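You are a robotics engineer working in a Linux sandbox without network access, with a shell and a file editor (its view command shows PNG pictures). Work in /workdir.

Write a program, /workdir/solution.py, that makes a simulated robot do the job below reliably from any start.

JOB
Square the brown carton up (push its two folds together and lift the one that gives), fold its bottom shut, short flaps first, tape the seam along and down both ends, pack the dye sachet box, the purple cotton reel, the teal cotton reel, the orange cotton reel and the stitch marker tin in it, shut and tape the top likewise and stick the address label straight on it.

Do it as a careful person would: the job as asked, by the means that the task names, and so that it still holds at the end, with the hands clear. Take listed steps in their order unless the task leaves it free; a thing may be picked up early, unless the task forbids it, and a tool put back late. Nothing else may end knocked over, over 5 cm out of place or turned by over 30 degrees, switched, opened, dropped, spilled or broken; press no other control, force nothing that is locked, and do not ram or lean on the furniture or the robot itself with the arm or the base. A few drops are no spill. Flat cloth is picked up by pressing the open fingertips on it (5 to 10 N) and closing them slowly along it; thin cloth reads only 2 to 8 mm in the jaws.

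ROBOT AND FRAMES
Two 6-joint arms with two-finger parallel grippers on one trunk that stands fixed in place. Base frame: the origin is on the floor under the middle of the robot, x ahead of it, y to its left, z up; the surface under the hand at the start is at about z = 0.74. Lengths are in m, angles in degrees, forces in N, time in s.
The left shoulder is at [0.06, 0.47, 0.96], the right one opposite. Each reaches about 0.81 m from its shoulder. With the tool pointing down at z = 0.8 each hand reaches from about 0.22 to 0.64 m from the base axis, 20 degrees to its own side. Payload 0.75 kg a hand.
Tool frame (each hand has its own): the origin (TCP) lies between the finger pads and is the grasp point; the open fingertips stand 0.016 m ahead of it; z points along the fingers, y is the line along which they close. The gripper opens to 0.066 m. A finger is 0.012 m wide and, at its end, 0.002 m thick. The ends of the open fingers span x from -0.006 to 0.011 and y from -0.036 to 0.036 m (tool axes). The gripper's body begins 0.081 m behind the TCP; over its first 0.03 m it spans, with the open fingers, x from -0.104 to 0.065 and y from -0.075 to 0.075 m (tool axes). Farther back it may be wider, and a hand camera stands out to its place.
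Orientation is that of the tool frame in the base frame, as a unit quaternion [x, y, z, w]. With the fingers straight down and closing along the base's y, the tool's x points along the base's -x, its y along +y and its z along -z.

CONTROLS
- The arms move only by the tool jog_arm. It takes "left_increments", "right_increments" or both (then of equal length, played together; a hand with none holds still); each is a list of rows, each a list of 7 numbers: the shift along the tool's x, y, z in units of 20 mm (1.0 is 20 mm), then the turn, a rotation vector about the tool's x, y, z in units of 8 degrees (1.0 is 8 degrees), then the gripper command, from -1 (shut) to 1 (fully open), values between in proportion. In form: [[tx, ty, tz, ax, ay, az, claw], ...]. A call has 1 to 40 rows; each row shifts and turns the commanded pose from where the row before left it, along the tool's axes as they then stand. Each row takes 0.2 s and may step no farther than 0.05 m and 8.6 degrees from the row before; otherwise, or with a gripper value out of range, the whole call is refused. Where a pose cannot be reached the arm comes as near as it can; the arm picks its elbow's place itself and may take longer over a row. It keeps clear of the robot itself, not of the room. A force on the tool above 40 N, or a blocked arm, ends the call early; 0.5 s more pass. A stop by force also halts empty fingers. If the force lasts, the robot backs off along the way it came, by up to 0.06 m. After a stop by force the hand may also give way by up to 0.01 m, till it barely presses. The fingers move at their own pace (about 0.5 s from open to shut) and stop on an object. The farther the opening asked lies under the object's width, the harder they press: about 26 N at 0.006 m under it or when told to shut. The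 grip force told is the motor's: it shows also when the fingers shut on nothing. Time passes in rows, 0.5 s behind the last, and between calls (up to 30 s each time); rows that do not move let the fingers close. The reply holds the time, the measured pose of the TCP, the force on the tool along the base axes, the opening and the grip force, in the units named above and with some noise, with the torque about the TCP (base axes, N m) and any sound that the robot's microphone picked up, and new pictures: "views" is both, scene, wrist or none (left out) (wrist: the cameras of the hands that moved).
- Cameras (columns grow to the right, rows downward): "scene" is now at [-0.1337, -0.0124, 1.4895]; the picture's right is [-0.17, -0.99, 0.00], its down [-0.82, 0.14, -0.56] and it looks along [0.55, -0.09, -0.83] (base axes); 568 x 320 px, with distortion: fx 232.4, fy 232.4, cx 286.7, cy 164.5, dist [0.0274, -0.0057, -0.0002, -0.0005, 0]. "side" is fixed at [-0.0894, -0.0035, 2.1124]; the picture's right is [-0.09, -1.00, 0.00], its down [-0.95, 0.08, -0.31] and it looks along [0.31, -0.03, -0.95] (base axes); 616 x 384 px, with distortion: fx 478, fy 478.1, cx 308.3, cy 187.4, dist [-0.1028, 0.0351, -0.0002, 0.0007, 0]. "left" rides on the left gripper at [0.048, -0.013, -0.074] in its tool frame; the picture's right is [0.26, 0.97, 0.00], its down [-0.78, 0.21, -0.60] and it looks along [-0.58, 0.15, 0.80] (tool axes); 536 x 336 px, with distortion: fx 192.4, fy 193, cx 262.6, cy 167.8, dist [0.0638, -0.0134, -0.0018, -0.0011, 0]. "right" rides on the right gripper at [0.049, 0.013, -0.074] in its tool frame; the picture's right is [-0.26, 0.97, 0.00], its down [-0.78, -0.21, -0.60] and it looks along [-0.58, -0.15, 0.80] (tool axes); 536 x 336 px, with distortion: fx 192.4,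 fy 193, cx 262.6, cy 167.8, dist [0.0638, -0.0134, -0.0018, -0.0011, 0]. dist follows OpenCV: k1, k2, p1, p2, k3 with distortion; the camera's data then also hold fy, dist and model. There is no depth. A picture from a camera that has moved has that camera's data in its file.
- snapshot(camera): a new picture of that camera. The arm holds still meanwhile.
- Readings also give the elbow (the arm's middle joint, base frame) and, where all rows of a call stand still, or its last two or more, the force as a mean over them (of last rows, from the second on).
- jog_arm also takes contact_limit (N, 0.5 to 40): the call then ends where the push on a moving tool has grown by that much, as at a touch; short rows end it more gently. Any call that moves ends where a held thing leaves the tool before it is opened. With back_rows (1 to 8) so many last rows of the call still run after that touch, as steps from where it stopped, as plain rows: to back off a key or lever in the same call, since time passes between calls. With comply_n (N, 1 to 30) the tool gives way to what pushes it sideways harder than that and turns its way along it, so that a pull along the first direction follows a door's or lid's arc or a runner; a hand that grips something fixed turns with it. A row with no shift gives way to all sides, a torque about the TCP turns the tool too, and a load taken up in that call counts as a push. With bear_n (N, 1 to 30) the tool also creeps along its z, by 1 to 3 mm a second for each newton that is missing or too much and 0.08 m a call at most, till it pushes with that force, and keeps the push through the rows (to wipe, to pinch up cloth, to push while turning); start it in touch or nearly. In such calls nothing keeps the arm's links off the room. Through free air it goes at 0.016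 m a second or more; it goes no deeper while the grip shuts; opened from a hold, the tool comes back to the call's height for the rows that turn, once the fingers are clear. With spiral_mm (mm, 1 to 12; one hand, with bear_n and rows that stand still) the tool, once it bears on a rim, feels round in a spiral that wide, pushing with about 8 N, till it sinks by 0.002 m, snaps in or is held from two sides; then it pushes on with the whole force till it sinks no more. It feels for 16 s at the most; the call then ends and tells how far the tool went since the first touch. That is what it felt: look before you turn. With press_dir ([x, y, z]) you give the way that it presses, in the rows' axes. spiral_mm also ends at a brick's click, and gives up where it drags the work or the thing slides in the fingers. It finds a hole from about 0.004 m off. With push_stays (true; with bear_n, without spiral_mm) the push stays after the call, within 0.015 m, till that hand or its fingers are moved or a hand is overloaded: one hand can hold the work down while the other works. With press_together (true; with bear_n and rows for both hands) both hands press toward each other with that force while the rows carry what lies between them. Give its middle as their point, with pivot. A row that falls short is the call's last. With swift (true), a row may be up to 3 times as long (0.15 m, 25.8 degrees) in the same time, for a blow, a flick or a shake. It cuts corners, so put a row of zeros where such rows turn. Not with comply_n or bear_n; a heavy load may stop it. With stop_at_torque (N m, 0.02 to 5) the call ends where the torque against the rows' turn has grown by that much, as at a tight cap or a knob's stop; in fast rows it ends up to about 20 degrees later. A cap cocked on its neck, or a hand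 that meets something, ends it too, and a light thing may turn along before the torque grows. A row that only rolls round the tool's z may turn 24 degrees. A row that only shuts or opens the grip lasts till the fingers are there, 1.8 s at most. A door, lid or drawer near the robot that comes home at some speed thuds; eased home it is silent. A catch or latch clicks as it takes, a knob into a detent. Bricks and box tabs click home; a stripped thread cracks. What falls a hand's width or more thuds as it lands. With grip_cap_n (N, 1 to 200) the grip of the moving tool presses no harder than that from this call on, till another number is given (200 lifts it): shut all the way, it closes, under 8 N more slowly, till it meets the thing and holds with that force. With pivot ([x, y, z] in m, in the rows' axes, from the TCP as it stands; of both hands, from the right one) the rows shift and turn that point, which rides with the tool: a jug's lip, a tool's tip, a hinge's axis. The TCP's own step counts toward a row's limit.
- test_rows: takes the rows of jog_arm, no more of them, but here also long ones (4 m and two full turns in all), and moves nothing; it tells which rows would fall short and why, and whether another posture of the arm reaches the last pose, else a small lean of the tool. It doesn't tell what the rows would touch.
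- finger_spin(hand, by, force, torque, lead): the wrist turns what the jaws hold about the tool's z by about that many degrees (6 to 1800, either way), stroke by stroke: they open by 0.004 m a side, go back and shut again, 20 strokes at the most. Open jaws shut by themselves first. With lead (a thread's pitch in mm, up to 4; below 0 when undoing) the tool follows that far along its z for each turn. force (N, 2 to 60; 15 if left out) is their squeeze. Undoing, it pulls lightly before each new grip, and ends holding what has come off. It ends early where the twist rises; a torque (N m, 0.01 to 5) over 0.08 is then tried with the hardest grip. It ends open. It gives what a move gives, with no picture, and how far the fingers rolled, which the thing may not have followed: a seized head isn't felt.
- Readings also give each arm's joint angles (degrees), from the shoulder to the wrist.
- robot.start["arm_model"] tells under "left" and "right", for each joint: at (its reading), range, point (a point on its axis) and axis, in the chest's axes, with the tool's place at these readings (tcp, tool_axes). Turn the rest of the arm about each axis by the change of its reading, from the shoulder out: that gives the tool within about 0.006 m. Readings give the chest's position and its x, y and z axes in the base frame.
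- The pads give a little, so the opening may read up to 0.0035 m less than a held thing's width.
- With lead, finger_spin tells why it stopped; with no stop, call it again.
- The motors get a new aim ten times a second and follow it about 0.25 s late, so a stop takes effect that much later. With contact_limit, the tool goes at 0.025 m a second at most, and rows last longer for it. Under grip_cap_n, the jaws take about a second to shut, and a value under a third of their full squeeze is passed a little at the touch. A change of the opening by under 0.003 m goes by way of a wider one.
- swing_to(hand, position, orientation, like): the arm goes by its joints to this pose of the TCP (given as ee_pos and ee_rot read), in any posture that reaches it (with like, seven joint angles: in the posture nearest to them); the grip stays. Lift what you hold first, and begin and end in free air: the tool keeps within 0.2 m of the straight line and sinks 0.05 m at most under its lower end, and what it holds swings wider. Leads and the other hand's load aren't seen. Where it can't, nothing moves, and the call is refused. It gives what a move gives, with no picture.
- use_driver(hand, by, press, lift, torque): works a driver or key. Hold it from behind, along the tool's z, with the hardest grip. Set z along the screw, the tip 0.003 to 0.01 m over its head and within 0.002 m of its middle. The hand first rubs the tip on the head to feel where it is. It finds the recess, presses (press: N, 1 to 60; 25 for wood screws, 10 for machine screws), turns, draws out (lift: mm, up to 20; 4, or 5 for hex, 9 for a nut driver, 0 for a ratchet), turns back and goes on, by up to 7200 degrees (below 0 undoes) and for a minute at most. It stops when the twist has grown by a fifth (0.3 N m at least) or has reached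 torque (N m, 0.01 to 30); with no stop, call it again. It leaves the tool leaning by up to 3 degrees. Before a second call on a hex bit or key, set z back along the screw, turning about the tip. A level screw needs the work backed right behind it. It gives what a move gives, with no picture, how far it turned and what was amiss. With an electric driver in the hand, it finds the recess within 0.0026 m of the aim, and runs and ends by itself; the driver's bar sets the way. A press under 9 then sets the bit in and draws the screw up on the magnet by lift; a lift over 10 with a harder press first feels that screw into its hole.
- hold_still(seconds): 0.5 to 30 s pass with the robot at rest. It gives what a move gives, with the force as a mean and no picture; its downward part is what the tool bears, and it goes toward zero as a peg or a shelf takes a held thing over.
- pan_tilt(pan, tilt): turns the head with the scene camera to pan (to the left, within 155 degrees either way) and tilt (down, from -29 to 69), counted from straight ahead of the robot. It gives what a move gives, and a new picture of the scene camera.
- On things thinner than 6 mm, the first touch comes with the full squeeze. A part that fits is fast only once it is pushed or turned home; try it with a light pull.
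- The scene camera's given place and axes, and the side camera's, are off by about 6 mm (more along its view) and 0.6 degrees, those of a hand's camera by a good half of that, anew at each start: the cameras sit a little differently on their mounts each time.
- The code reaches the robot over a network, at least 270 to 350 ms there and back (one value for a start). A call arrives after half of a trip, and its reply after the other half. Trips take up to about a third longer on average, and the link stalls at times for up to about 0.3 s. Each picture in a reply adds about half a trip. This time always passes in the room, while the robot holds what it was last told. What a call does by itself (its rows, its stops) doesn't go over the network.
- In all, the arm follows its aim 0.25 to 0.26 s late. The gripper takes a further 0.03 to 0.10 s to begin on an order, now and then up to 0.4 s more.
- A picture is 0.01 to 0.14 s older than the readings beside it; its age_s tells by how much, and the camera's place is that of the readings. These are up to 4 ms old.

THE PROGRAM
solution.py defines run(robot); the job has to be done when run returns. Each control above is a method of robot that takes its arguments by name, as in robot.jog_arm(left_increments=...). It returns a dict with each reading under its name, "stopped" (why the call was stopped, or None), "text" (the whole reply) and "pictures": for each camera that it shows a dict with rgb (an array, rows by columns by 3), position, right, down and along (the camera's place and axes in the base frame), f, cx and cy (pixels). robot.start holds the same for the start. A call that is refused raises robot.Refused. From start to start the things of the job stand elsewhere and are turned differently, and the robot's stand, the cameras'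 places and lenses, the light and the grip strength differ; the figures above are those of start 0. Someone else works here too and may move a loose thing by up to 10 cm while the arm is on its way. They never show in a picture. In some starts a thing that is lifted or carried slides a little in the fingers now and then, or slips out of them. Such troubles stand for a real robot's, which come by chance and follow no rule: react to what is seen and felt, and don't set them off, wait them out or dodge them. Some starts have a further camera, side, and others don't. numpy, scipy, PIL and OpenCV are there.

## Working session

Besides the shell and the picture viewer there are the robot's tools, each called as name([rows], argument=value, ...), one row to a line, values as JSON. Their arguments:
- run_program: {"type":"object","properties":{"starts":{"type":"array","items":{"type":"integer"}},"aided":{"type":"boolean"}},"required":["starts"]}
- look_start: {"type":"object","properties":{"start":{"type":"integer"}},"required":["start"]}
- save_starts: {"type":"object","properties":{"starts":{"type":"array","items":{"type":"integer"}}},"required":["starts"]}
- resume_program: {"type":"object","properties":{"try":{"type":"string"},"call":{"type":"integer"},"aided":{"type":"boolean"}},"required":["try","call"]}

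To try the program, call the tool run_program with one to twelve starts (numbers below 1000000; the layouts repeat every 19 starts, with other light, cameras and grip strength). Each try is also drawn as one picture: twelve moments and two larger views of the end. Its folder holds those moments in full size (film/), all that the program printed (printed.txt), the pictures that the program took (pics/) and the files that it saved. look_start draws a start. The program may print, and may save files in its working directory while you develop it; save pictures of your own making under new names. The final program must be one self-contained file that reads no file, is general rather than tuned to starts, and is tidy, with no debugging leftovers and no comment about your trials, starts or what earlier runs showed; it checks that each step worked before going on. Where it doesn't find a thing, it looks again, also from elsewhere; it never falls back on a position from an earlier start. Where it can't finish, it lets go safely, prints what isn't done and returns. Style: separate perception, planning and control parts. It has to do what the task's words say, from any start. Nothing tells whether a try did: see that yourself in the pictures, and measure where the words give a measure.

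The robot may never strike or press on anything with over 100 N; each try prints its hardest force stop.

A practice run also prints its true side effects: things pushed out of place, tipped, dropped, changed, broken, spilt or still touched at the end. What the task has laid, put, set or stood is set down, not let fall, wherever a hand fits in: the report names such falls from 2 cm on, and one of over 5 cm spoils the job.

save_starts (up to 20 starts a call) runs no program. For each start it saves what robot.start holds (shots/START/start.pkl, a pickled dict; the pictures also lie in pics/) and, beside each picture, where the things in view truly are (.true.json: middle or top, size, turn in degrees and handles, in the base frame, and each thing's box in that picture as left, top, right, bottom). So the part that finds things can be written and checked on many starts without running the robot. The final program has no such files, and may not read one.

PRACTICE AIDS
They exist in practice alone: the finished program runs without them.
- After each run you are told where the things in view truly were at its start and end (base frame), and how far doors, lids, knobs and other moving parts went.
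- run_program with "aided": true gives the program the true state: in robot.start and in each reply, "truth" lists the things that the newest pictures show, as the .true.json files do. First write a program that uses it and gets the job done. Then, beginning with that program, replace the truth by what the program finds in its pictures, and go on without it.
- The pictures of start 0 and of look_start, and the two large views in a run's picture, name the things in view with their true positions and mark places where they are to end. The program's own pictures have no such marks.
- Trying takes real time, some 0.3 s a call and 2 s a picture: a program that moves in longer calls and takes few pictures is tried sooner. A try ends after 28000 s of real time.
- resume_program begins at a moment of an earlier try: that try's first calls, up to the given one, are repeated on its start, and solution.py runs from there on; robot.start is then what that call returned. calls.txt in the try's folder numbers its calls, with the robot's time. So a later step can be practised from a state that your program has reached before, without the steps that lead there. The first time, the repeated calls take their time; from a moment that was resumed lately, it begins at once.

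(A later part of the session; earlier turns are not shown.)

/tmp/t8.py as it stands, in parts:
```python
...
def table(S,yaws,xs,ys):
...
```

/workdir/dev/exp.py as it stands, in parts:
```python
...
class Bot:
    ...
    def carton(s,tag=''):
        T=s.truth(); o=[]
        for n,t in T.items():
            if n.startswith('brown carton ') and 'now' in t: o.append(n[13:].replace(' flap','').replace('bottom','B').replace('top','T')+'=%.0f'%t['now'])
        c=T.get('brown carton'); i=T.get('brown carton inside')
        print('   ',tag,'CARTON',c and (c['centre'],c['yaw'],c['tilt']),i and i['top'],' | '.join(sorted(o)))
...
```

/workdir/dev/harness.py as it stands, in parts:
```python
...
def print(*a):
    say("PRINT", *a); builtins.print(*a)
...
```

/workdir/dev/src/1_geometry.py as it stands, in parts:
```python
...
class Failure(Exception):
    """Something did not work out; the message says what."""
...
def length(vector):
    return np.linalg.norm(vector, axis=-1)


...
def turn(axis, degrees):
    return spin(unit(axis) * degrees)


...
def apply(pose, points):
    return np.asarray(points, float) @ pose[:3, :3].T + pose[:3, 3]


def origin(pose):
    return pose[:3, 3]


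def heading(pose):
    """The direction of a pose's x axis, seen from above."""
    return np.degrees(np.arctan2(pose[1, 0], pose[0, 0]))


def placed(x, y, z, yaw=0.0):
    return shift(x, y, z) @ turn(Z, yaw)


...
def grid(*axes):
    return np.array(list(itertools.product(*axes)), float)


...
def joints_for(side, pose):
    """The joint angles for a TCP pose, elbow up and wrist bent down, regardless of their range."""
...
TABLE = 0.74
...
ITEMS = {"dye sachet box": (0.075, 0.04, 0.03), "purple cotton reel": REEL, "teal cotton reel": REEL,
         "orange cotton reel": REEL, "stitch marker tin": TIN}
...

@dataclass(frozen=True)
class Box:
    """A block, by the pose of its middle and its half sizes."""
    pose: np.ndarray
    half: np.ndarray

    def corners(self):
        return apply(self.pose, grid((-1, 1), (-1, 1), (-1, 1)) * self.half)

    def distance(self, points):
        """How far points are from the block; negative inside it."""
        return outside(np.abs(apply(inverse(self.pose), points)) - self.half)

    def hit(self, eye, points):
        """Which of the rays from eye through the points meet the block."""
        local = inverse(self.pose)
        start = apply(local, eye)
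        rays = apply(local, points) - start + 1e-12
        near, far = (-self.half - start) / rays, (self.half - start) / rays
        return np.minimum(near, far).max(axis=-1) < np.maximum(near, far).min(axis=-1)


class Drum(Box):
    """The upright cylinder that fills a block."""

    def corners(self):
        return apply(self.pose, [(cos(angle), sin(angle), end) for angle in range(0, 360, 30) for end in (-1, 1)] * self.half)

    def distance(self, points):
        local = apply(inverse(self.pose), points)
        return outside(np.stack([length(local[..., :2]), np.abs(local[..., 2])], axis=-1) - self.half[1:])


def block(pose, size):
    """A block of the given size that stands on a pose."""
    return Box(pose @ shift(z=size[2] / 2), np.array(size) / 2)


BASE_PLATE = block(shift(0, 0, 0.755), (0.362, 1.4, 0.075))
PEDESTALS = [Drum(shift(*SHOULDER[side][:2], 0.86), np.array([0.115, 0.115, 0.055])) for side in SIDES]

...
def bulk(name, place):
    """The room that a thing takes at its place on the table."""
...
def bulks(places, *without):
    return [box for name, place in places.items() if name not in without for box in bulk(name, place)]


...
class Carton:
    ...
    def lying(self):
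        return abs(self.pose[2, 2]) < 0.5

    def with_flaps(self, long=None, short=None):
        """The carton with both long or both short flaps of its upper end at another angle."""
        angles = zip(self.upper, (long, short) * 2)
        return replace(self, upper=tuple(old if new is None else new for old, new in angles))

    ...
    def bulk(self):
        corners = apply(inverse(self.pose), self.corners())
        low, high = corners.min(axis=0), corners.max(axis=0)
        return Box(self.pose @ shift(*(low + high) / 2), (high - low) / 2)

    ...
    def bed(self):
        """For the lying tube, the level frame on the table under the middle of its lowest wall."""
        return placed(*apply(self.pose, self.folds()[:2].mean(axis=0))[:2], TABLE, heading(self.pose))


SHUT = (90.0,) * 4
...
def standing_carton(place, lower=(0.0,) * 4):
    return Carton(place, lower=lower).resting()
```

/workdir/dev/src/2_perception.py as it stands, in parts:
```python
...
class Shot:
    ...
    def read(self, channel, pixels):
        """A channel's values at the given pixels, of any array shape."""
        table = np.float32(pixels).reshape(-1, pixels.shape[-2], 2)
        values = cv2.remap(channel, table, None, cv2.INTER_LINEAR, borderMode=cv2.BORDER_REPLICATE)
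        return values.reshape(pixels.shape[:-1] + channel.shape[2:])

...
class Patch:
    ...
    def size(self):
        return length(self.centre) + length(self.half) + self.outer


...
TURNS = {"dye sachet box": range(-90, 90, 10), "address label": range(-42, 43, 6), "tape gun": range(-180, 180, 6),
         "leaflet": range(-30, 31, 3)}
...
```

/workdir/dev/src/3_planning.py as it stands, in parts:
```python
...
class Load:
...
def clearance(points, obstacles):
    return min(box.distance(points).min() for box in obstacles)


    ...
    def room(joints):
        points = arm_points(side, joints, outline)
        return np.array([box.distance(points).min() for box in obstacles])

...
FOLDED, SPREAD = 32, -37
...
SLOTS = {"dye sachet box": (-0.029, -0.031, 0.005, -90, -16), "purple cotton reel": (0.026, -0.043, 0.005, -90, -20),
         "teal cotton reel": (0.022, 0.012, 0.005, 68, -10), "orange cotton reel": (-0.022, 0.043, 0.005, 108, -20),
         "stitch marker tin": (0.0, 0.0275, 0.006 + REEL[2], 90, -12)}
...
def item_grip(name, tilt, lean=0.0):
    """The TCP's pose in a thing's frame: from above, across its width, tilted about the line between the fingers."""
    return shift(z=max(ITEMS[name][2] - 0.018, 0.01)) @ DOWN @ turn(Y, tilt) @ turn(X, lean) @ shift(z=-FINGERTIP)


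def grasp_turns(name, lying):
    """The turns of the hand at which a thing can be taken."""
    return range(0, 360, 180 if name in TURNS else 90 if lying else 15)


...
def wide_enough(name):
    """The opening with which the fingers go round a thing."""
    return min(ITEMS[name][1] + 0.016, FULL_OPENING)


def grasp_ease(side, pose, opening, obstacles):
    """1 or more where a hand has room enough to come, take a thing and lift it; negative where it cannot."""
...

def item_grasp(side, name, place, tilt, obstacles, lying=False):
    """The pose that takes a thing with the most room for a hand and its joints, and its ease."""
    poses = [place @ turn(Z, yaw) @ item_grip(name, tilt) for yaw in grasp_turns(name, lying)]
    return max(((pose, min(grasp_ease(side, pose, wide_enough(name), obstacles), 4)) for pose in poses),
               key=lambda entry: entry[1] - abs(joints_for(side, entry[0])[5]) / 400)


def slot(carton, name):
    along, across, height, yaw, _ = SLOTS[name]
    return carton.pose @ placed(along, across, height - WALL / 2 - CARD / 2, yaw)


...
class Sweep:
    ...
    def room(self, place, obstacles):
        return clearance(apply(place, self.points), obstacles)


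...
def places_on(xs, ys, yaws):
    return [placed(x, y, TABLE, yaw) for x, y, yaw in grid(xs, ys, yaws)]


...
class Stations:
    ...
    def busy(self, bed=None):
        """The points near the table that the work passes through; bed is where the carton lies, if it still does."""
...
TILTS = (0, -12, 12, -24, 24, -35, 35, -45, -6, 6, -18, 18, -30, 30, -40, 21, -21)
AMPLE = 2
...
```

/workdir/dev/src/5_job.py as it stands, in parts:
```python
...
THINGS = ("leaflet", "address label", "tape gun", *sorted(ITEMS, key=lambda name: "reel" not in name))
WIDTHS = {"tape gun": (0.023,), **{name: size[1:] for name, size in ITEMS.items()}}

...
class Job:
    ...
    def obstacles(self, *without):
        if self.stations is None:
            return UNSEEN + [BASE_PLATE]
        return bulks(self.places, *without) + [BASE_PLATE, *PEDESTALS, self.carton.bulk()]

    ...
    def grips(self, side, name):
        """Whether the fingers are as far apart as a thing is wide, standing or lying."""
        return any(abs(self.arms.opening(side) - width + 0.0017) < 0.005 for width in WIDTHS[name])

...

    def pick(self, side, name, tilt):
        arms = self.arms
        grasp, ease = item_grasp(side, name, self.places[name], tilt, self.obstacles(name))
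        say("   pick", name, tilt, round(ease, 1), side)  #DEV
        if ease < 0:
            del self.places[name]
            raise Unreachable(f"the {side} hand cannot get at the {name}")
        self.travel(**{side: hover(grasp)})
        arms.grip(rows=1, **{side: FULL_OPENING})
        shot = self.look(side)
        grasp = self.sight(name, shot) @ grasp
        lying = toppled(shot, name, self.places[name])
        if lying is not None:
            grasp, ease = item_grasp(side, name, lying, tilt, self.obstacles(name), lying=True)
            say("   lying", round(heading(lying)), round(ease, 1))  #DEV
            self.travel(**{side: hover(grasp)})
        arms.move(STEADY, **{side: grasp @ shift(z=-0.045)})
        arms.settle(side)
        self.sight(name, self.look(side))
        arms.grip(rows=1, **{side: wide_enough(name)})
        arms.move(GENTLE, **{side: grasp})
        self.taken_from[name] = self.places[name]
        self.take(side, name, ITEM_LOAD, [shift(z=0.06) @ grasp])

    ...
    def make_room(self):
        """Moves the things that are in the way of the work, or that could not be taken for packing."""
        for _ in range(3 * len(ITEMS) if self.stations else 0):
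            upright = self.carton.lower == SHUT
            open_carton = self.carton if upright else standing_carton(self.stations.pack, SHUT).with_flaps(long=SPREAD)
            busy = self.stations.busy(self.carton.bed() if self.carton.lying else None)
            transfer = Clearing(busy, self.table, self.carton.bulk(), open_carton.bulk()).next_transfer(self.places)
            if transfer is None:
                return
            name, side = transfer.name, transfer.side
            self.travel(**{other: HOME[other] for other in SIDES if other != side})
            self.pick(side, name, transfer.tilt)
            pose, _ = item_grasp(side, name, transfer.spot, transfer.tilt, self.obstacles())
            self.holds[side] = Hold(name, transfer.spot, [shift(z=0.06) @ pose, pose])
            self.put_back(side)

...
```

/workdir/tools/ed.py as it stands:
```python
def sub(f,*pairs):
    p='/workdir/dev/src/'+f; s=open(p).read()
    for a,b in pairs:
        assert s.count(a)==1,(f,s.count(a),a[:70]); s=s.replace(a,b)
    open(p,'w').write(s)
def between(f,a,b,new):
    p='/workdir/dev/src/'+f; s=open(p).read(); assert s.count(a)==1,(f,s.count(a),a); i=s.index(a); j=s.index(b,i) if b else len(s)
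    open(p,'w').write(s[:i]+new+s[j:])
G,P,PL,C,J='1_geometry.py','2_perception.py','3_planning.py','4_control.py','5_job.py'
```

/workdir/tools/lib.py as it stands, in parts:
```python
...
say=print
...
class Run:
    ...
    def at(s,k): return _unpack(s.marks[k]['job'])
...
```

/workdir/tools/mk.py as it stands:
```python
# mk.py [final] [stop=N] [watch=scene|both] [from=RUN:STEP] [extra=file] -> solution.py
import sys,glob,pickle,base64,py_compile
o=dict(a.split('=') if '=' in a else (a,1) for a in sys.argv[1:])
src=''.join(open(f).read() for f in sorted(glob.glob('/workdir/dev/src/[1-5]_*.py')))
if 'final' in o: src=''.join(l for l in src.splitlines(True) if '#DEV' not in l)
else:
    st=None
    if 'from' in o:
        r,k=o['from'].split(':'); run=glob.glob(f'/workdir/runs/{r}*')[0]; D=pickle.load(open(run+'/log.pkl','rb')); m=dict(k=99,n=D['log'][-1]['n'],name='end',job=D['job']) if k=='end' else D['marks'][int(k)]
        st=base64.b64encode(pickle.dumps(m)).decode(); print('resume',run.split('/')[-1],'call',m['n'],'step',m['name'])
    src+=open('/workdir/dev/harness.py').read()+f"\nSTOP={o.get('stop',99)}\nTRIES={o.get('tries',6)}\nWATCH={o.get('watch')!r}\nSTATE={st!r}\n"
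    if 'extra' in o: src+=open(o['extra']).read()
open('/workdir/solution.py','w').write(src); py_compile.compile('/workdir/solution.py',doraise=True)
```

View /workdir/view/a.png

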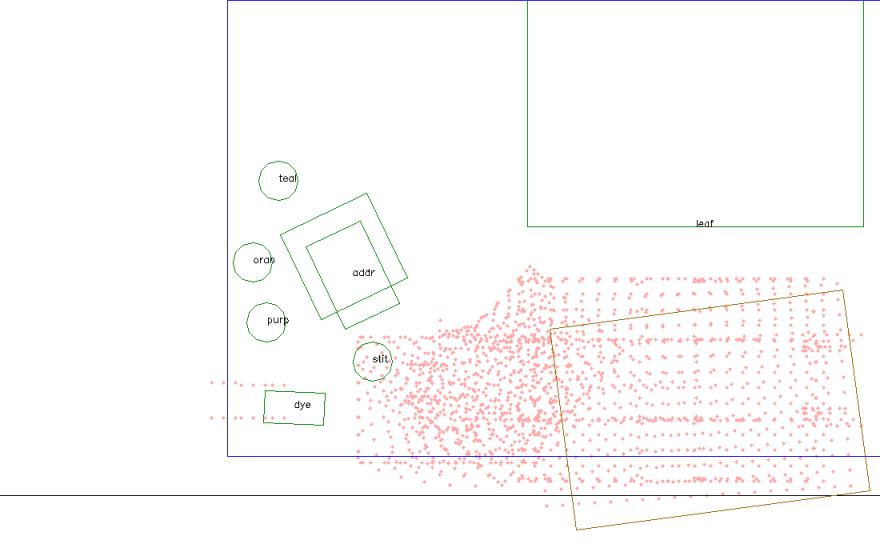

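```bash
cd /workdir; python3 - <<'EOF'
exec(open('tools/ed.py').read())
between(PL,"def item_grasp(","def slot(",'''def item_grasp(side, name, place, tilt, obstacles, lying=False, lean=0):
    """The pose that takes a thing with the most room for a hand and its joints, and its ease."""
    poses = [place @ turn(Z, yaw) @ item_grip(name, tilt, lean) for yaw in grasp_turns(name, lying)]
    return max(((pose, min(grasp_ease(side, pose, wide_enough(name), obstacles), 4)) for pose in poses),
               key=lambda entry: entry[1] - abs(joints_for(side, entry[0])[5]) / 400)


''')
between(PL,"@dataclass(frozen=True)\nclass Transfer:",None,'''@dataclass(frozen=True)
class Transfer:
    """A thing to be moved to a spot, by which hand at what tilt and sideways lean, and how easily it is taken."""
    name: str
    spot: np.ndarray
    side: str
    tilt: float
    lean: float
    ease: float


@dataclass(frozen=True)
class Clearing:
    """Plans where the things wait: out of the busy points, and where they can be taken for packing.

    The standard is the share of the usual margins that is asked for.
    """
    busy: np.ndarray
    table: Box
    carton: Box
    open_carton: Box
    standard: float = 1.0

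    def gap(self, name, place):
        """How far a thing is from the work."""
        return clearance(self.busy, bulk(name, place))

    def fine(self, name, places, ease=1.3):
        """Whether a thing can stay where it is."""
        packed = list(ITEMS)[:list(ITEMS).index(name) + 1]
        around = bulks(places, *packed) + [BASE_PLATE, self.open_carton]
        return (self.gap(name, places[name]) > 0.008
                and item_grasp("left", name, places[name], SLOTS[name][4], around)[1] >= ease * self.standard)

    def spots(self, name, places, for_good, far):
        """Free places for a thing up to x = far, those with room all round first; for good, they are clear of the work."""
        near, left = self.table.corners()[:, 0].min(), self.table.corners()[:, 1].max()
        others, spots = bulks(places, name) + [self.carton], []
        best, step = np.array([0.35, 0.2 if for_good else 0.0, TABLE]), 0.005 + 0.01 * self.standard
        for spot in places_on(np.arange(near + step, far, step), np.arange(left - 0.03, best[1] - 0.2, -step),
                              (0, 45, 90, 135) if name in TURNS else (0,)):
            outline = apply(spot, grid((-1, 0, 1), (-1, 0, 1), (0.1, 0.5)) * ITEMS[name] * (0.5, 0.5, 1))
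            gaps = np.array([self.gap(name, spot) - 0.008 - 0.01 * self.standard if for_good else 1,
                             clearance(outline, others) - 0.008, left - outline[:, 1].max(), outline[:, 0].min() - near + 0.015])
            if gaps.min() > 0:
                spots.append((np.minimum(gaps, 0.022).sum() - 0.03 * length(origin(spot) - best), spot))
        return [spot for _, spot in sorted(spots, key=lambda entry: -entry[0])][:int(80 / self.standard**2)]

    def grasps(self, side, name, place, around, count):
        """The easiest ways to take a thing, as tilt, lean and ease; the hand leans only where nothing else will do."""
        found = []
        for leans in ((0,), (13, -13), (22, -22)) if name in TURNS and self.standard < 1 else ((0,),):
            for tilt, lean in itertools.product(TILTS, leans):
                found.append((tilt, lean, min(item_grasp(side, name, place, tilt, around, lean=lean)[1], AMPLE)))
                if sum(ease == AMPLE for *_, ease in found) == count:
                    break
            if max(ease for *_, ease in found) > 0.5:
                break
        return sorted((grasp for grasp in found if grasp[2] > 0), key=lambda grasp: -grasp[2])[:count]

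    def transfer(self, side, name, places, parking=False):
        """The left hand puts a thing where it is fine; the right one puts it where the left one can take it with ease.

        A parked thing is only out of the way, and is moved again when there is more room.
        """
        around = bulks(places, name) + [BASE_PLATE, self.carton]
        grasps = self.grasps(side, name, places[name], around, len(TILTS) if parking else int(3 / self.standard))
        good = [other for other in ITEMS if other in places and other != name and self.fine(other, places)]

        def serves(spot):
            after = {**places, name: spot}
            if side == "right":
                return item_grasp("left", name, spot, 0, around)[1] >= AMPLE * self.standard
            return all(self.fine(other, after) for other in [name] * (not parking) + good
                       if length(origin(after[other]) - origin(spot)) < 0.16)

        for spot in filter(serves, self.spots(name, places, side == "left", 0.68 if parking else 0.6) if grasps else []):
            for tilt, lean, ease in grasps:
                if item_grasp(side, name, spot, tilt, around + [self.open_carton] * parking)[1] >= 1.2 * self.standard:
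                    return Transfer(name, spot, side, tilt, lean, ease)
        return None

    def next_transfer(self, places):
        """The thing to move next, with smaller margins where the table is crowded; None if none need or can be moved."""
        misplaced = [name for name in ITEMS if name in places and not self.fine(name, places, 0.8)]
        options = []
        for name in misplaced:
            options.append(self.transfer("left", name, places))
            if options[-1] and options[-1].ease >= AMPLE:
                return options[-1]
        if max((option.ease for option in options if option), default=0) < 1.3:
            for name in misplaced:
                around = bulks(places, name) + [BASE_PLATE, self.carton]
                if all(item_grasp("left", name, places[name], tilt, around)[1] < 1.3 for tilt in TILTS):
                    options.append(self.transfer("right", name, places))
        if misplaced and not any(options):
            if self.standard > 0.25:
                return replace(self, standard=self.standard / 2).next_transfer(places)
            options = [replace(self, standard=0.6).transfer("left", name, places, parking=True)
                       for name in misplaced if self.gap(name, places[name]) <= 0.008]
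        return max(filter(None, options), key=lambda option: option.ease, default=None)
''')
sub(J,("    def pick(self, side, name, tilt):","    def pick(self, side, name, tilt, lean=0):"),
("item_grasp(side, name, self.places[name], tilt, self.obstacles(name))","item_grasp(side, name, self.places[name], tilt, self.obstacles(name), lean=lean)"),
('say("   pick", name, tilt, round','say("   pick", name, tilt, lean, round'),
("self.pick(side, name, transfer.tilt)","self.pick(side, name, transfer.tilt, transfer.lean)"),
("""            transfer = Clearing(busy, self.table, self.carton.bulk(), open_carton.bulk()).next_transfer(self.places)
            if transfer is None:
                return
""","""            clearing = Clearing(busy, self.table, self.carton.bulk(), open_carton.bulk())
            transfer = clearing.next_transfer(self.places)
            if transfer is None:
                if not upright and any(clearing.gap(name, self.places[name]) < -0.008 for name in ITEMS if name in self.places):
                    raise Failure("there is no room on the table for a thing that is in the way")
                return
"""),
("""WIDTHS = {"tape gun": (0.023,), **{name: size[1:] for name, size in ITEMS.items()}}""",
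 """WIDTHS = {**{name: size[1:] for name, size in ITEMS.items()}, "dye sachet box": (0.03, 0.04, 0.046), "tape gun": (0.023,)}"""),
("as a thing is wide, standing or lying.","as a thing is wide: standing, lying or held aslant."))
EOF
grep -n "def distance" -A6 dev/src/1_geometry.py
cat > /tmp/a2.py <<'EOF'
exec(open('/workdir/tools/lib.py').read())
def nt(job,P,upright=False):
    oc=job.carton if upright else standing_carton(job.stations.pack, SHUT).with_flaps(long=SPREAD)
    c=Clearing(job.stations.busy(job.carton.bed() if job.carton.lying else None),job.table,job.carton.bulk(),oc.bulk())
    t=time.process_time(); x=c.next_transfer(P); print(x and (x.name,origin(x.spot)[:2].round(3),heading(x.spot),x.side,x.tilt,x.lean,round(x.ease,1)),round(time.process_time()-t,1),'s'); return x
R=Run('115_start252'); job=R.at(1); P=dict(job.places)
P['purple cotton reel']=placed(0.397,0.217,TABLE,0);P['teal cotton reel']=placed(0.574,0.202,TABLE,0);P['orange cotton reel']=placed(0.472,0.234,TABLE,0)
while (x:=nt(job,P)): P[x.name]=x.spot
job.carton=standing_carton(job.stations.pack, SHUT).with_flaps(long=SPREAD)
for n in ITEMS:
    while (x:=nt(job,P,True)): P[x.name]=x.spot
    print('pack',n,item_grasp('left',n,P[n],SLOTS[n][4],bulks(P,n)+[BASE_PLATE,job.carton.bulk()])[1]); del P[n]
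R=Run('115_start256'); job=R.at(7); P=job.places
P['dye sachet box']=placed(0.218,0.309,TABLE,82)
while (x:=nt(job,P,True)): P[x.name]=x.spot
EOF
python3 /tmp/a2.py
```

```text
246:    def distance(self, points):
247-        """How far points are from the block; negative inside it."""
248-        return outside(np.abs(apply(inverse(self.pose), points)) - self.half)
249-
250-    def hit(self, eye, points):
251-        """Which of the rays from eye through the points meet the block."""
252-        local = inverse(self.pose)
--
265:    def distance(self, points):
266-        local = apply(inverse(self.pose), points)
267-        return outside(np.stack([length(local[..., :2]), np.abs(local[..., 2])], axis=-1) - self.half[1:])
268-
269-
270-def block(pose, size):
271-    """A block of the given size that stands on a pose."""
('stitch marker tin', array([0.626, 0.125]), np.float64(0.0), 'left', 30, 0, 2) 5.1 s
None 4.0 s
None 3.7 s
pack dye sachet box 1.279343250159636
('stitch marker tin', array([0.32 , 0.175]), np.float64(0.0), 'left', 30, 0, np.float64(0.9)) 0.7 s
None 0.0 s
pack purple cotton reel 2.992649053903615
None 0.0 s
pack teal cotton reel 2.7685829729190203
None 0.0 s
pack orange cotton reel 3.9539669086916795
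None 0.0 s
pack stitch marker tin 1.3014506811966549
('dye sachet box', array([0.28 , 0.335]), np.float64(0.0), 'left', -40, 22, np.float64(1.5)) 2.2 s
None 0.1 s
```

```bash
cd /workdir; cat tools/mocks.sh; time timeout 200 python3 tools/mock.py 5 2>&1 | tail -12 | cut -c1-250; python3 tools/mk.py
```

```text
cd /workdir; timeout 570 python3 tools/mock.py 0 1 2 3 4 5 6 7 8 9 > /tmp/m1.txt 2>&1 &
timeout 570 python3 tools/mock.py 10 11 12 13 14 15 16 17 18 > /tmp/m2.txt 2>&1; wait; cat /tmp/m1.txt /tmp/m2.txt
5 rows 3294 18s [1]pick purple cotton  -35 0 2.4 left; [1]pick teal cotton re -24 0 2.4 left; [1]pick orange cotton  12 0 4 left; [1]pick stitch marker  -12 0 4.0 left; [1]slack 0.0 0.0; [5]slack 0.0 0.0; [6]pick dye sachet box -24 0 3.1 left; [7]pic
real	0m18.648s
user	0m18.763s
sys	0m0.034s
```

run_program(starts=[252,256,259,260,264,265,266,267,268,270,273,274], aided=true)

```text
start 252: the program ran to its end; ended at 1417 s after 621 calls; force stops 0; side effects: none; picture: runs/116_start252/film.png
truly, at the start (base frame, m): brown carton middle [0.266, -0.26, 0.742], turned -83.0 degrees; dye sachet box middle [0.286, 0.185, 0.755], turned -95.0 degrees; brown carton inside top [0.222, -0.266, 0.818], turned -83.0 degrees; purple cotton reel middle [0.216, -0.069, 0.761], turned -74.0 degrees; teal cotton reel middle [0.415, -0.072, 0.761], turned 74.0 degrees; orange cotton reel middle [0.32, -0.032, 0.761], turned -102.0 degrees; stitch marker tin middle [0.341, 0.087, 0.753], turned 126.0 degrees; address label middle [0.45, 0.11, 0.815], turned -65.0 degrees; brown carton back top flap middle [0.373, -0.398, 0.751], turned to 0.0 degrees (shut 90.0, open 0.0); leaflet middle [0.602, -0.318, 0.873], turned -91.0 degrees; brown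 carton front top flap middle [0.354, -0.249, 0.742], turned to 0.0 degrees (shut 90.0, open 0.0); brown carton left top flap middle [0.346, -0.215, 0.748], turned to 0.0 degrees (shut 90.0, open 0.0); brown carton back wall middle [0.285, -0.409, 0.751], turned to 178.0 degrees (shut 90.0, open 0.0); brown carton left wall middle [0.261, -0.225, 0.748], turned to 2.0 degrees (shut 90.0, open 0.0); brown carton back bottom flap middle [0.197, -0.42, 0.751], turned to 0.0 degrees (shut 90.0, open 0.0); brown carton front bottom flap middle [0.178, -0.272, 0.742], turned to 0.0 degrees (shut 90.0, open 0.0)
truly, at the end (base frame, m): brown carton middle [0.403, -0.113, 0.792], turned -43.0 degrees; dye sachet box middle [0.317, -0.175, 0.761], turned -130.0 degrees; brown carton inside top [0.351, -0.169, 0.748], turned -43.0 degrees; purple cotton reel middle [0.345, -0.22, 0.767], turned -55.0 degrees; teal cotton reel middle [0.38, -0.181, 0.767], turned -167.0 degrees; orange cotton reel middle [0.372, -0.131, 0.765], turned 7.0 degrees; stitch marker tin middle [0.378, -0.155, 0.8], turned 114.0 degrees; address label middle [0.373, -0.152, 0.845], turned -131.0 degrees; red tape gun middle [0.446, -0.668, 0.769], turned 17.0 degrees; brown carton back top flap middle [0.329, -0.202, 0.843], turned to 90.5 degrees (shut 90.0, open 0.0); brown carton right top flap middle [0.407, -0.223, 0.83], turned to 103.5 degrees (shut 90.0, open 0.0); brown carton back wall middle [0.304, -0.23, 0.792], turned to 92.4 degrees (shut 90.0, open 0.0); brown carton right wall middle [0.436, -0.247, 0.792], turned to 87.6 degrees (shut 90.0, open 0.0)
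truly, parts that move: brown carton back top flap turns from 90 (shut) to 0 (open) degrees: 0 at the start, -74.1 to 90.7 on the way, 90.5 at the end; brown carton front top flap turns from 90 (shut) to 0 (open) degrees: 0 at the start, -68.2 to 90.7 on the way, 90.7 at the end; brown carton left top flap turns from 90 (shut) to 0 (open) degrees: 0 at the start, 0 to 172 on the way, 103.6 at the end; brown carton back wall turns from 90 (shut) to 0 (open) degrees: 178 at the start, 45 to 178 on the way, 92.4 at the end; brown carton left wall turns from 90 (shut) to 0 (open) degrees: 2 at the start, 2 to 135 on the way, 87.6 at the end; brown carton back bottom flap turns from 90 (shut) to 0 (open) degrees: 0 at the start, 0 to 90.7 on the way, 90.1 at the end; brown carton front bottom flap turns from 90 (shut) to 0 (open) degrees: 0 at the start, 0 to 90.7 on the way, 90.1 at the end; brown carton left bottom flap turns from 90 (shut) to 0 (open) degrees: 0 at the start, 0 to 172 on the way, 89.8 at the end
Trying again: the teal cotton reel is not where it was.

start 256: the program ran to its end; ended at 1076 s after 464 calls; force stops 0; side effects: none; picture: runs/116_start256/film.png
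truly, at the start (base frame, m): brown carton middle [0.342, -0.045, 0.742], turned -90.0 degrees; dye sachet box middle [0.258, 0.37, 0.755], turned -95.0 degrees; brown carton inside top [0.297, -0.045, 0.818], turned -90.0 degrees; purple cotton reel middle [0.348, 0.229, 0.761], turned -4.0 degrees; teal cotton reel middle [0.403, 0.117, 0.761], turned 169.0 degrees; orange cotton reel middle [0.293, 0.116, 0.761], turned 87.0 degrees; stitch marker tin middle [0.363, 0.39, 0.753], turned 113.0 degrees; address label middle [0.462, 0.23, 0.815], turned -90.0 degrees; brown carton left bottom flap middle [0.257, -0.01, 0.748], turned to 0.0 degrees (shut 90.0, open 0.0); brown carton left wall middle [0.342, -0.01, 0.748], turned to 2.0 degrees (shut 90.0, open 0.0); brown carton front bottom flap middle [0.253, -0.045, 0.742], turned to 0.0 degrees (shut 90.0, open 0.0); brown carton left top flap middle [0.427, -0.01, 0.748], turned to 0.0 degrees (shut 90.0, open 0.0); brown carton front top flap middle [0.431, -0.045, 0.742], turned to 0.0 degrees (shut 90.0, open 0.0); label feeder middle [0.488, 0.23, 0.777], turned -90.0 degrees; brown carton back bottom flap middle [0.253, -0.195, 0.751], turned to 0.0 degrees (shut 90.0, open 0.0); brown carton back wall middle [0.342, -0.195, 0.751], turned to 178.0 degrees (shut 90.0, open 0.0)
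truly, at the end (base frame, m): brown carton middle [0.396, -0.033, 0.792], turned -37.0 degrees; dye sachet box middle [0.304, -0.1, 0.762], turned -133.0 degrees; brown carton inside top [0.349, -0.094, 0.748], turned -37.0 degrees; purple cotton reel middle [0.342, -0.146, 0.767], turned -145.0 degrees; teal cotton reel middle [0.374, -0.098, 0.767], turned -85.0 degrees; orange cotton reel middle [0.36, -0.045, 0.767], turned 175.0 degrees; stitch marker tin middle [0.365, -0.072, 0.801], turned 121.0 degrees; address label middle [0.368, -0.071, 0.845], turned -128.0 degrees; red tape gun middle [0.376, -0.453, 0.769], turned 10.0 degrees
truly, parts that move: brown carton left bottom flap turns from 90 (shut) to 0 (open) degrees: 0 at the start, 0 to 172 on the way, 89.7 at the end; brown carton left wall turns from 90 (shut) to 0 (open) degrees: 2 at the start, 2 to 135 on the way, 87.5 at the end; brown carton front bottom flap turns from 90 (shut) to 0 (open) degrees: 0 at the start, 0 to 90.7 on the way, 90 at the end; brown carton left top flap turns from 90 (shut) to 0 (open) degrees: 0 at the start, 0 to 172 on the way, 104.3 at the end; brown carton front top flap turns from 90 (shut) to 0 (open) degrees: 0 at the start, -72.8 to 90.7 on the way, 90.7 at the end; brown carton back bottom flap turns from 90 (shut) to 0 (open) degrees: 0 at the start, 0 to 90.7 on the way, 90 at the end; brown carton back wall turns from 90 (shut) to 0 (open) degrees: 178 at the start, 45 to 178 on the way, 92.5 at the end; brown carton back top flap turns from 90 (shut) to 0 (open) degrees: 0 at the start, -76 to 90.7 on the way, 90.3 at the end
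Trying again: stopped in row 5 (right hand): the held thing left the tool.

start 259: the program ran to its end; ended at 1855 s after 805 calls; force stops 0; side effects: none; picture: runs/116_start259/film.png
truly, at the start (base frame, m): brown carton middle [0.35, -0.147, 0.742], turned -78.0 degrees; dye sachet box middle [0.258, 0.274, 0.755], turned 161.0 degrees; brown carton inside top [0.306, -0.156, 0.818], turned -78.0 degrees; purple cotton reel middle [0.383, 0.226, 0.761], turned -56.0 degrees; teal cotton reel middle [0.248, 0.042, 0.761], turned -80.0 degrees; orange cotton reel middle [0.39, 0.015, 0.761], turned 96.0 degrees; stitch marker tin middle [0.363, 0.102, 0.753], turned -30.0 degrees; address label middle [0.484, 0.084, 0.815], turned -96.0 degrees; label feeder middle [0.51, 0.081, 0.777], turned -96.0 degrees; brown carton left wall middle [0.343, -0.113, 0.748], turned to 2.0 degrees (shut 90.0, open 0.0); brown carton left bottom flap middle [0.26, -0.13, 0.748], turned to 0.0 degrees (shut 90.0, open 0.0); brown carton left top flap middle [0.426, -0.096, 0.748], turned to 0.0 degrees (shut 90.0, open 0.0); brown carton front bottom flap middle [0.263, -0.165, 0.742], turned to 0.0 degrees (shut 90.0, open 0.0); brown carton front top flap middle [0.437, -0.129, 0.742], turned to 0.0 degrees (shut 90.0, open 0.0); brown carton back wall middle [0.38, -0.294, 0.751], turned to 178.0 degrees (shut 90.0, open 0.0); brown carton back bottom flap middle [0.293, -0.312, 0.751], turned to 0.0 degrees (shut 90.0, open 0.0)
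truly, at the end (base frame, m): brown carton middle [0.402, -0.023, 0.792], turned -41.0 degrees; dye sachet box middle [0.313, -0.092, 0.761], turned -129.0 degrees; brown carton inside top [0.352, -0.081, 0.748], turned -41.0 degrees; purple cotton reel middle [0.343, -0.133, 0.767], turned -112.0 degrees; teal cotton reel middle [0.38, -0.087, 0.767], turned 94.0 degrees; orange cotton reel middle [0.368, -0.035, 0.766], turned -94.0 degrees; stitch marker tin middle [0.371, -0.064, 0.801], turned 17.0 degrees; address label middle [0.485, 0.084, 0.815], turned -96.0 degrees; brown carton left wall middle [0.27, -0.009, 0.792], turned to 87.5 degrees (shut 90.0, open 0.0); brown carton right wall middle [0.438, -0.156, 0.792], turned to 87.5 degrees (shut 90.0, open 0.0); brown carton right top flap middle [0.409, -0.133, 0.83], turned to 104.4 degrees (shut 90.0, open 0.0); brown carton left top flap middle [0.299, -0.032, 0.829], turned to 105.1 degrees (shut 90.0, open 0.0); leaflet middle [0.615, -0.237, 0.873], turned -86.0 degrees; brown carton back top flap middle [0.331, -0.114, 0.843], turned to 90.4 degrees (shut 90.0, open 0.0); brown carton left bottom flap middle [0.3, -0.033, 0.745], turned to 89.7 degrees (shut 90.0, open 0.0); brown carton front top flap middle [0.377, -0.052, 0.843], turned to 90.7 degrees (shut 90.0, open 0.0)
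truly, parts that move: brown carton left wall turns from 90 (shut) to 0 (open) degrees: 2 at the start, 2 to 135 on the way, 87.5 at the end; brown carton left bottom flap turns from 90 (shut) to 0 (open) degrees: 0 at the start, 0 to 172 on the way, 89.7 at the end; brown carton left top flap turns from 90 (shut) to 0 (open) degrees: 0 at the start, 0 to 172 on the way, 105.1 at the end; brown carton front bottom flap turns from 90 (shut) to 0 (open) degrees: 0 at the start, -1.5 to 90.7 on the way, 90 at the end; brown carton front top flap turns from 90 (shut) to 0 (open) degrees: 0 at the start, -79.8 to 90.7 on the way, 90.7 at the end; brown carton back wall turns from 90 (shut) to 0 (open) degrees: 178 at the start, 45 to 178 on the way, 92.5 at the end; brown carton back bottom flap turns from 90 (shut) to 0 (open) degrees: 0 at the start, -1.5 to 90.7 on the way, 90 at the end; brown carton back top flap turns from 90 (shut) to 0 (open) degrees: 0 at the start, -75.1 to 90.7 on the way, 90.4 at the end
Trying again: the stitch marker tin is not where it was.
Trying again: the tape does not run along the seam and down both ends.
Trying again: the tape does not run along the seam and down both ends.
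Trying again: the tape does not run along the seam and down both ends.
Trying again: the tape does not run along the seam and down both ends.
Trying again: the tape does not run along the seam and down both ends.

start 260: the program ran to its end; ended at 1272 s after 559 calls; force stops 0; side effects: none; picture: runs/116_start260/film.png
truly, at the start (base frame, m): brown carton middle [0.336, -0.261, 0.742], turned -90.0 degrees; dye sachet box middle [0.304, 0.121, 0.755], turned 20.0 degrees; brown carton inside top [0.291, -0.261, 0.818], turned -90.0 degrees; purple cotton reel middle [0.333, -0.08, 0.761], turned 81.0 degrees; teal cotton reel middle [0.295, 0.229, 0.761], turned -146.0 degrees; orange cotton reel middle [0.408, 0.098, 0.761], turned 88.0 degrees; stitch marker tin middle [0.255, -0.018, 0.753], turned -139.0 degrees; address label middle [0.476, -0.028, 0.815], turned -83.0 degrees; leaflet middle [0.629, -0.369, 0.873], turned -91.0 degrees; brown carton back top flap middle [0.424, -0.411, 0.751], turned to 0.0 degrees (shut 90.0, open 0.0); brown carton front top flap middle [0.425, -0.261, 0.742], turned to 0.0 degrees (shut 90.0, open 0.0); brown carton left top flap middle [0.421, -0.226, 0.748], turned to 0.0 degrees (shut 90.0, open 0.0); brown carton back wall middle [0.335, -0.411, 0.751], turned to 178.0 degrees (shut 90.0, open 0.0); label feeder middle [0.502, -0.025, 0.777], turned -83.0 degrees; brown carton left wall middle [0.336, -0.226, 0.748], turned to 2.0 degrees (shut 90.0, open 0.0); brown carton back bottom flap middle [0.246, -0.41, 0.751], turned to 0.0 degrees (shut 90.0, open 0.0)
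truly, at the end (base frame, m): brown carton middle [0.42, -0.152, 0.792], turned -40.0 degrees; dye sachet box middle [0.33, -0.222, 0.761], turned -129.0 degrees; brown carton inside top [0.371, -0.211, 0.748], turned -40.0 degrees; purple cotton reel middle [0.361, -0.266, 0.767], turned 11.0 degrees; teal cotton reel middle [0.398, -0.217, 0.767], turned -3.0 degrees; orange cotton reel middle [0.389, -0.164, 0.766], turned -85.0 degrees; stitch marker tin middle [0.394, -0.188, 0.801], turned 45.0 degrees; address label middle [0.397, -0.186, 0.845], turned -127.0 degrees; red tape gun middle [0.379, -0.689, 0.769], turned 13.0 degrees; brown carton back top flap middle [0.351, -0.244, 0.843], turned to 90.7 degrees (shut 90.0, open 0.0); brown carton back wall middle [0.326, -0.273, 0.792], turned to 92.5 degrees (shut 90.0, open 0.0); brown carton right top flap middle [0.43, -0.262, 0.83], turned to 103.5 degrees (shut 90.0, open 0.0); brown carton right wall middle [0.459, -0.285, 0.792], turned to 87.5 degrees (shut 90.0, open 0.0)
truly, parts that move: brown carton back top flap turns from 90 (shut) to 0 (open) degrees: 0 at the start, -75.1 to 90.7 on the way, 90.7 at the end; brown carton front top flap turns from 90 (shut) to 0 (open) degrees: 0 at the start, -69.6 to 90.7 on the way, 90.7 at the end; brown carton left top flap turns from 90 (shut) to 0 (open) degrees: 0 at the start, 0 to 172 on the way, 103.4 at the end; brown carton back wall turns from 90 (shut) to 0 (open) degrees: 178 at the start, 45 to 178 on the way, 92.5 at the end; brown carton left wall turns from 90 (shut) to 0 (open) degrees: 2 at the start, 2 to 135.1 on the way, 87.5 at the end; brown carton back bottom flap turns from 90 (shut) to 0 (open) degrees: 0 at the start, 0 to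 90.7 on the way, 90 at the end; brown carton front bottom flap turns from 90 (shut) to 0 (open) degrees: 0 at the start, 0 to 90.7 on the way, 90 at the end; brown carton left bottom flap turns from 90 (shut) to 0 (open) degrees: 0 at the start, 0 to 172 on the way, 89.7 at the end
Trying again: the teal cotton reel is not where it was.

start 264: the program ran to its end; ended at 606 s after 266 calls; force stops 7, the hardest at 40 N; side effects: none; picture: runs/116_start264/film.png
truly, at the start (base frame, m): brown carton middle [0.375, -0.176, 0.742], turned -87.0 degrees; dye sachet box middle [0.454, 0.089, 0.755], turned 164.0 degrees; brown carton inside top [0.33, -0.179, 0.818], turned -87.0 degrees; purple cotton reel middle [0.359, 0.183, 0.761], turned 49.0 degrees; teal cotton reel middle [0.449, 0.201, 0.761], turned -4.0 degrees; orange cotton reel middle [0.566, 0.244, 0.761], turned 87.0 degrees; stitch marker tin middle [0.347, 0.038, 0.753], turned -125.0 degrees; address label middle [0.588, 0.122, 0.815], turned -110.0 degrees; brown carton left bottom flap middle [0.288, -0.146, 0.748], turned to 0.0 degrees (shut 90.0, open 0.0); brown carton front bottom flap middle [0.286, -0.181, 0.742], turned to 0.0 degrees (shut 90.0, open 0.0); brown carton left wall middle [0.373, -0.141, 0.748], turned to 2.0 degrees (shut 90.0, open 0.0); brown carton left top flap middle [0.458, -0.136, 0.748], turned to 0.0 degrees (shut 90.0, open 0.0); brown carton back bottom flap middle [0.295, -0.331, 0.751], turned to 0.0 degrees (shut 90.0, open 0.0); brown carton front top flap middle [0.464, -0.171, 0.742], turned to 0.0 degrees (shut 90.0, open 0.0); label feeder middle [0.613, 0.113, 0.777], turned -110.0 degrees; brown carton back wall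 middle [0.384, -0.326, 0.751], turned to 178.0 degrees (shut 90.0, open 0.0)
truly, at the end (base frame, m): brown carton middle [0.4, 0.009, 0.792], turned -90.0 degrees; dye sachet box middle [0.408, 0.268, 0.755], turned 46.0 degrees; brown carton inside top [0.323, 0.008, 0.748], turned -90.0 degrees; purple cotton reel middle [0.478, 0.01, 0.761], turned 34.0 degrees; teal cotton reel middle [0.449, 0.201, 0.761], turned -4.0 degrees; orange cotton reel middle [0.566, 0.244, 0.761], turned 87.0 degrees; stitch marker tin middle [0.513, 0.327, 0.753], turned -79.0 degrees; address label middle [0.588, 0.122, 0.815], turned -110.0 degrees; brown carton back top flap middle [0.247, 0.002, 0.881], turned to 0.9 degrees (shut 90.0, open 0.0); brown carton left top flap middle [0.323, 0.118, 0.877], turned to -1.3 degrees (shut 90.0, open 0.0); brown carton front top flap middle [0.399, 0.009, 0.881], turned to 1.0 degrees (shut 90.0, open 0.0); brown carton right top flap middle [0.324, -0.106, 0.877], turned to 1.3 degrees (shut 90.0, open 0.0); brown carton back wall middle [0.247, 0.002, 0.792], turned to 92.5 degrees (shut 90.0, open 0.0); brown carton left wall middle [0.323, 0.117, 0.792], turned to 87.5 degrees (shut 90.0, open 0.0); brown carton left bottom flap middle [0.325, 0.08, 0.753], turned to 100.6 degrees (shut 90.0, open 0.0); brown carton right wall middle [0.324, -0.107, 0.792], turned to 87.5 degrees (shut 90.0, open 0.0)
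truly, parts that move: brown carton left bottom flap turns from 90 (shut) to 0 (open) degrees: 0 at the start, 0 to 172 on the way, 100.6 at the end; brown carton front bottom flap turns from 90 (shut) to 0 (open) degrees: 0 at the start, -1.5 to 90.7 on the way, 90.5 at the end; brown carton left wall turns from 90 (shut) to 0 (open) degrees: 2 at the start, 2 to 135 on the way, 87.5 at the end; brown carton left top flap turns from 90 (shut) to 0 (open) degrees: 0 at the start, -2 to 0 on the way, -1.3 at the end; brown carton back bottom flap turns from 90 (shut) to 0 (open) degrees: 0 at the start, -1.5 to 90.7 on the way, 90.5 at the end; brown carton front top flap turns from 90 (shut) to 0 (open) degrees: 0 at the start, -0.4 to 2.9 on the way, 1 at the end; brown carton back wall turns from 90 (shut) to 0 (open) degrees: 178 at the start, 45 to 178 on the way, 92.5 at the end; brown carton back top flap turns from 90 (shut) to 0 (open) degrees: 0 at the start, 0 to 1 on the way, 0.9 at the end
Trying again: stopped in row 35 (left hand): the arm was blocked (hand on the other arm).
Trying again: stopped in row 5 (left hand): the force on the tool passed its limit at 40 N (the readings are from after the stop) (hand on the other arm).
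Trying again: stopped in row 5 (left hand): the force on the tool passed its limit at 40 N (the readings are from after the stop) (hand on the other arm).
Trying again: stopped in row 5 (left hand): the force on the tool passed its limit at 40 N (the readings are from after the stop) (hand on the other arm).
Trying again: stopped in row 4 (left hand): the force on the tool passed its limit at 40 N (the readings are from after the stop) (hand on the other arm).

start 265: the program ran to its end; ended at 1123 s after 482 calls; force stops 0; side effects: none; picture: runs/116_start265/film.png
truly, at the start (base frame, m): dye sachet box middle [0.238, 0.268, 0.755], turned -109.0 degrees; brown carton inside top [0.27, -0.096, 0.818], turned -99.0 degrees; purple cotton reel middle [0.237, 0.088, 0.761], turned -87.0 degrees; teal cotton reel middle [0.388, 0.237, 0.761], turned 24.0 degrees; orange cotton reel middle [0.377, 0.098, 0.761], turned 18.0 degrees; stitch marker tin middle [0.265, 0.168, 0.753], turned -7.0 degrees; address label middle [0.526, 0.14, 0.815], turned -89.0 degrees; label feeder middle [0.552, 0.141, 0.777], turned -89.0 degrees; brown carton left wall middle [0.32, -0.068, 0.748], turned to 2.0 degrees (shut 90.0, open 0.0); brown carton left bottom flap middle [0.236, -0.055, 0.748], turned to 0.0 degrees (shut 90.0, open 0.0); brown carton front bottom flap middle [0.226, -0.089, 0.742], turned to 0.0 degrees (shut 90.0, open 0.0); brown carton left top flap middle [0.403, -0.082, 0.748], turned to 0.0 degrees (shut 90.0, open 0.0); brown carton front top flap middle [0.402, -0.117, 0.742], turned to 0.0 degrees (shut 90.0, open 0.0); brown carton back wall middle [0.29, -0.251, 0.751], turned to 178.0 degrees (shut 90.0, open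 0.0); brown carton back bottom flap middle [0.202, -0.236, 0.751], turned to 0.0 degrees (shut 90.0, open 0.0); brown carton back top flap middle [0.377, -0.265, 0.751], turned to 0.0 degrees (shut 90.0, open 0.0)
truly, at the end (base frame, m): brown carton middle [0.39, -0.022, 0.792], turned -40.0 degrees; dye sachet box middle [0.301, -0.091, 0.761], turned -130.0 degrees; brown carton inside top [0.341, -0.081, 0.748], turned -40.0 degrees; purple cotton reel middle [0.334, -0.135, 0.767], turned 158.0 degrees; teal cotton reel middle [0.368, -0.092, 0.767], turned 81.0 degrees; orange cotton reel middle [0.36, -0.043, 0.765], turned 132.0 degrees; stitch marker tin middle [0.36, -0.067, 0.8], turned 148.0 degrees; address label middle [0.363, -0.058, 0.845], turned -128.0 degrees; red tape gun middle [0.392, -0.549, 0.769], turned 16.0 degrees
truly, parts that move: brown carton left wall turns from 90 (shut) to 0 (open) degrees: 2 at the start, 2 to 135 on the way, 87.5 at the end; brown carton left bottom flap turns from 90 (shut) to 0 (open) degrees: 0 at the start, 0 to 172 on the way, 89.8 at the end; brown carton front bottom flap turns from 90 (shut) to 0 (open) degrees: 0 at the start, 0 to 90.7 on the way, 90.1 at the end; brown carton left top flap turns from 90 (shut) to 0 (open) degrees: 0 at the start, 0 to 172 on the way, 104.9 at the end; brown carton front top flap turns from 90 (shut) to 0 (open) degrees: 0 at the start, -80.2 to 90.8 on the way, 90.7 at the end; brown carton back wall turns from 90 (shut) to 0 (open) degrees: 178 at the start, 45 to 178 on the way, 92.5 at the end; brown carton back bottom flap turns from 90 (shut) to 0 (open) degrees: 0 at the start, 0 to 90.7 on the way, 90.1 at the end; brown carton back top flap turns from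 90 (shut) to 0 (open) degrees: 0 at the start, -77.7 to 90.7 on the way, 90.6 at the end

start 266: the program ran to its end; ended at 1238 s after 538 calls; force stops 3, the hardest at 40 N; side effects: yarn label feed is still touched; yarn label is still touched; picture: runs/116_start266/film.png
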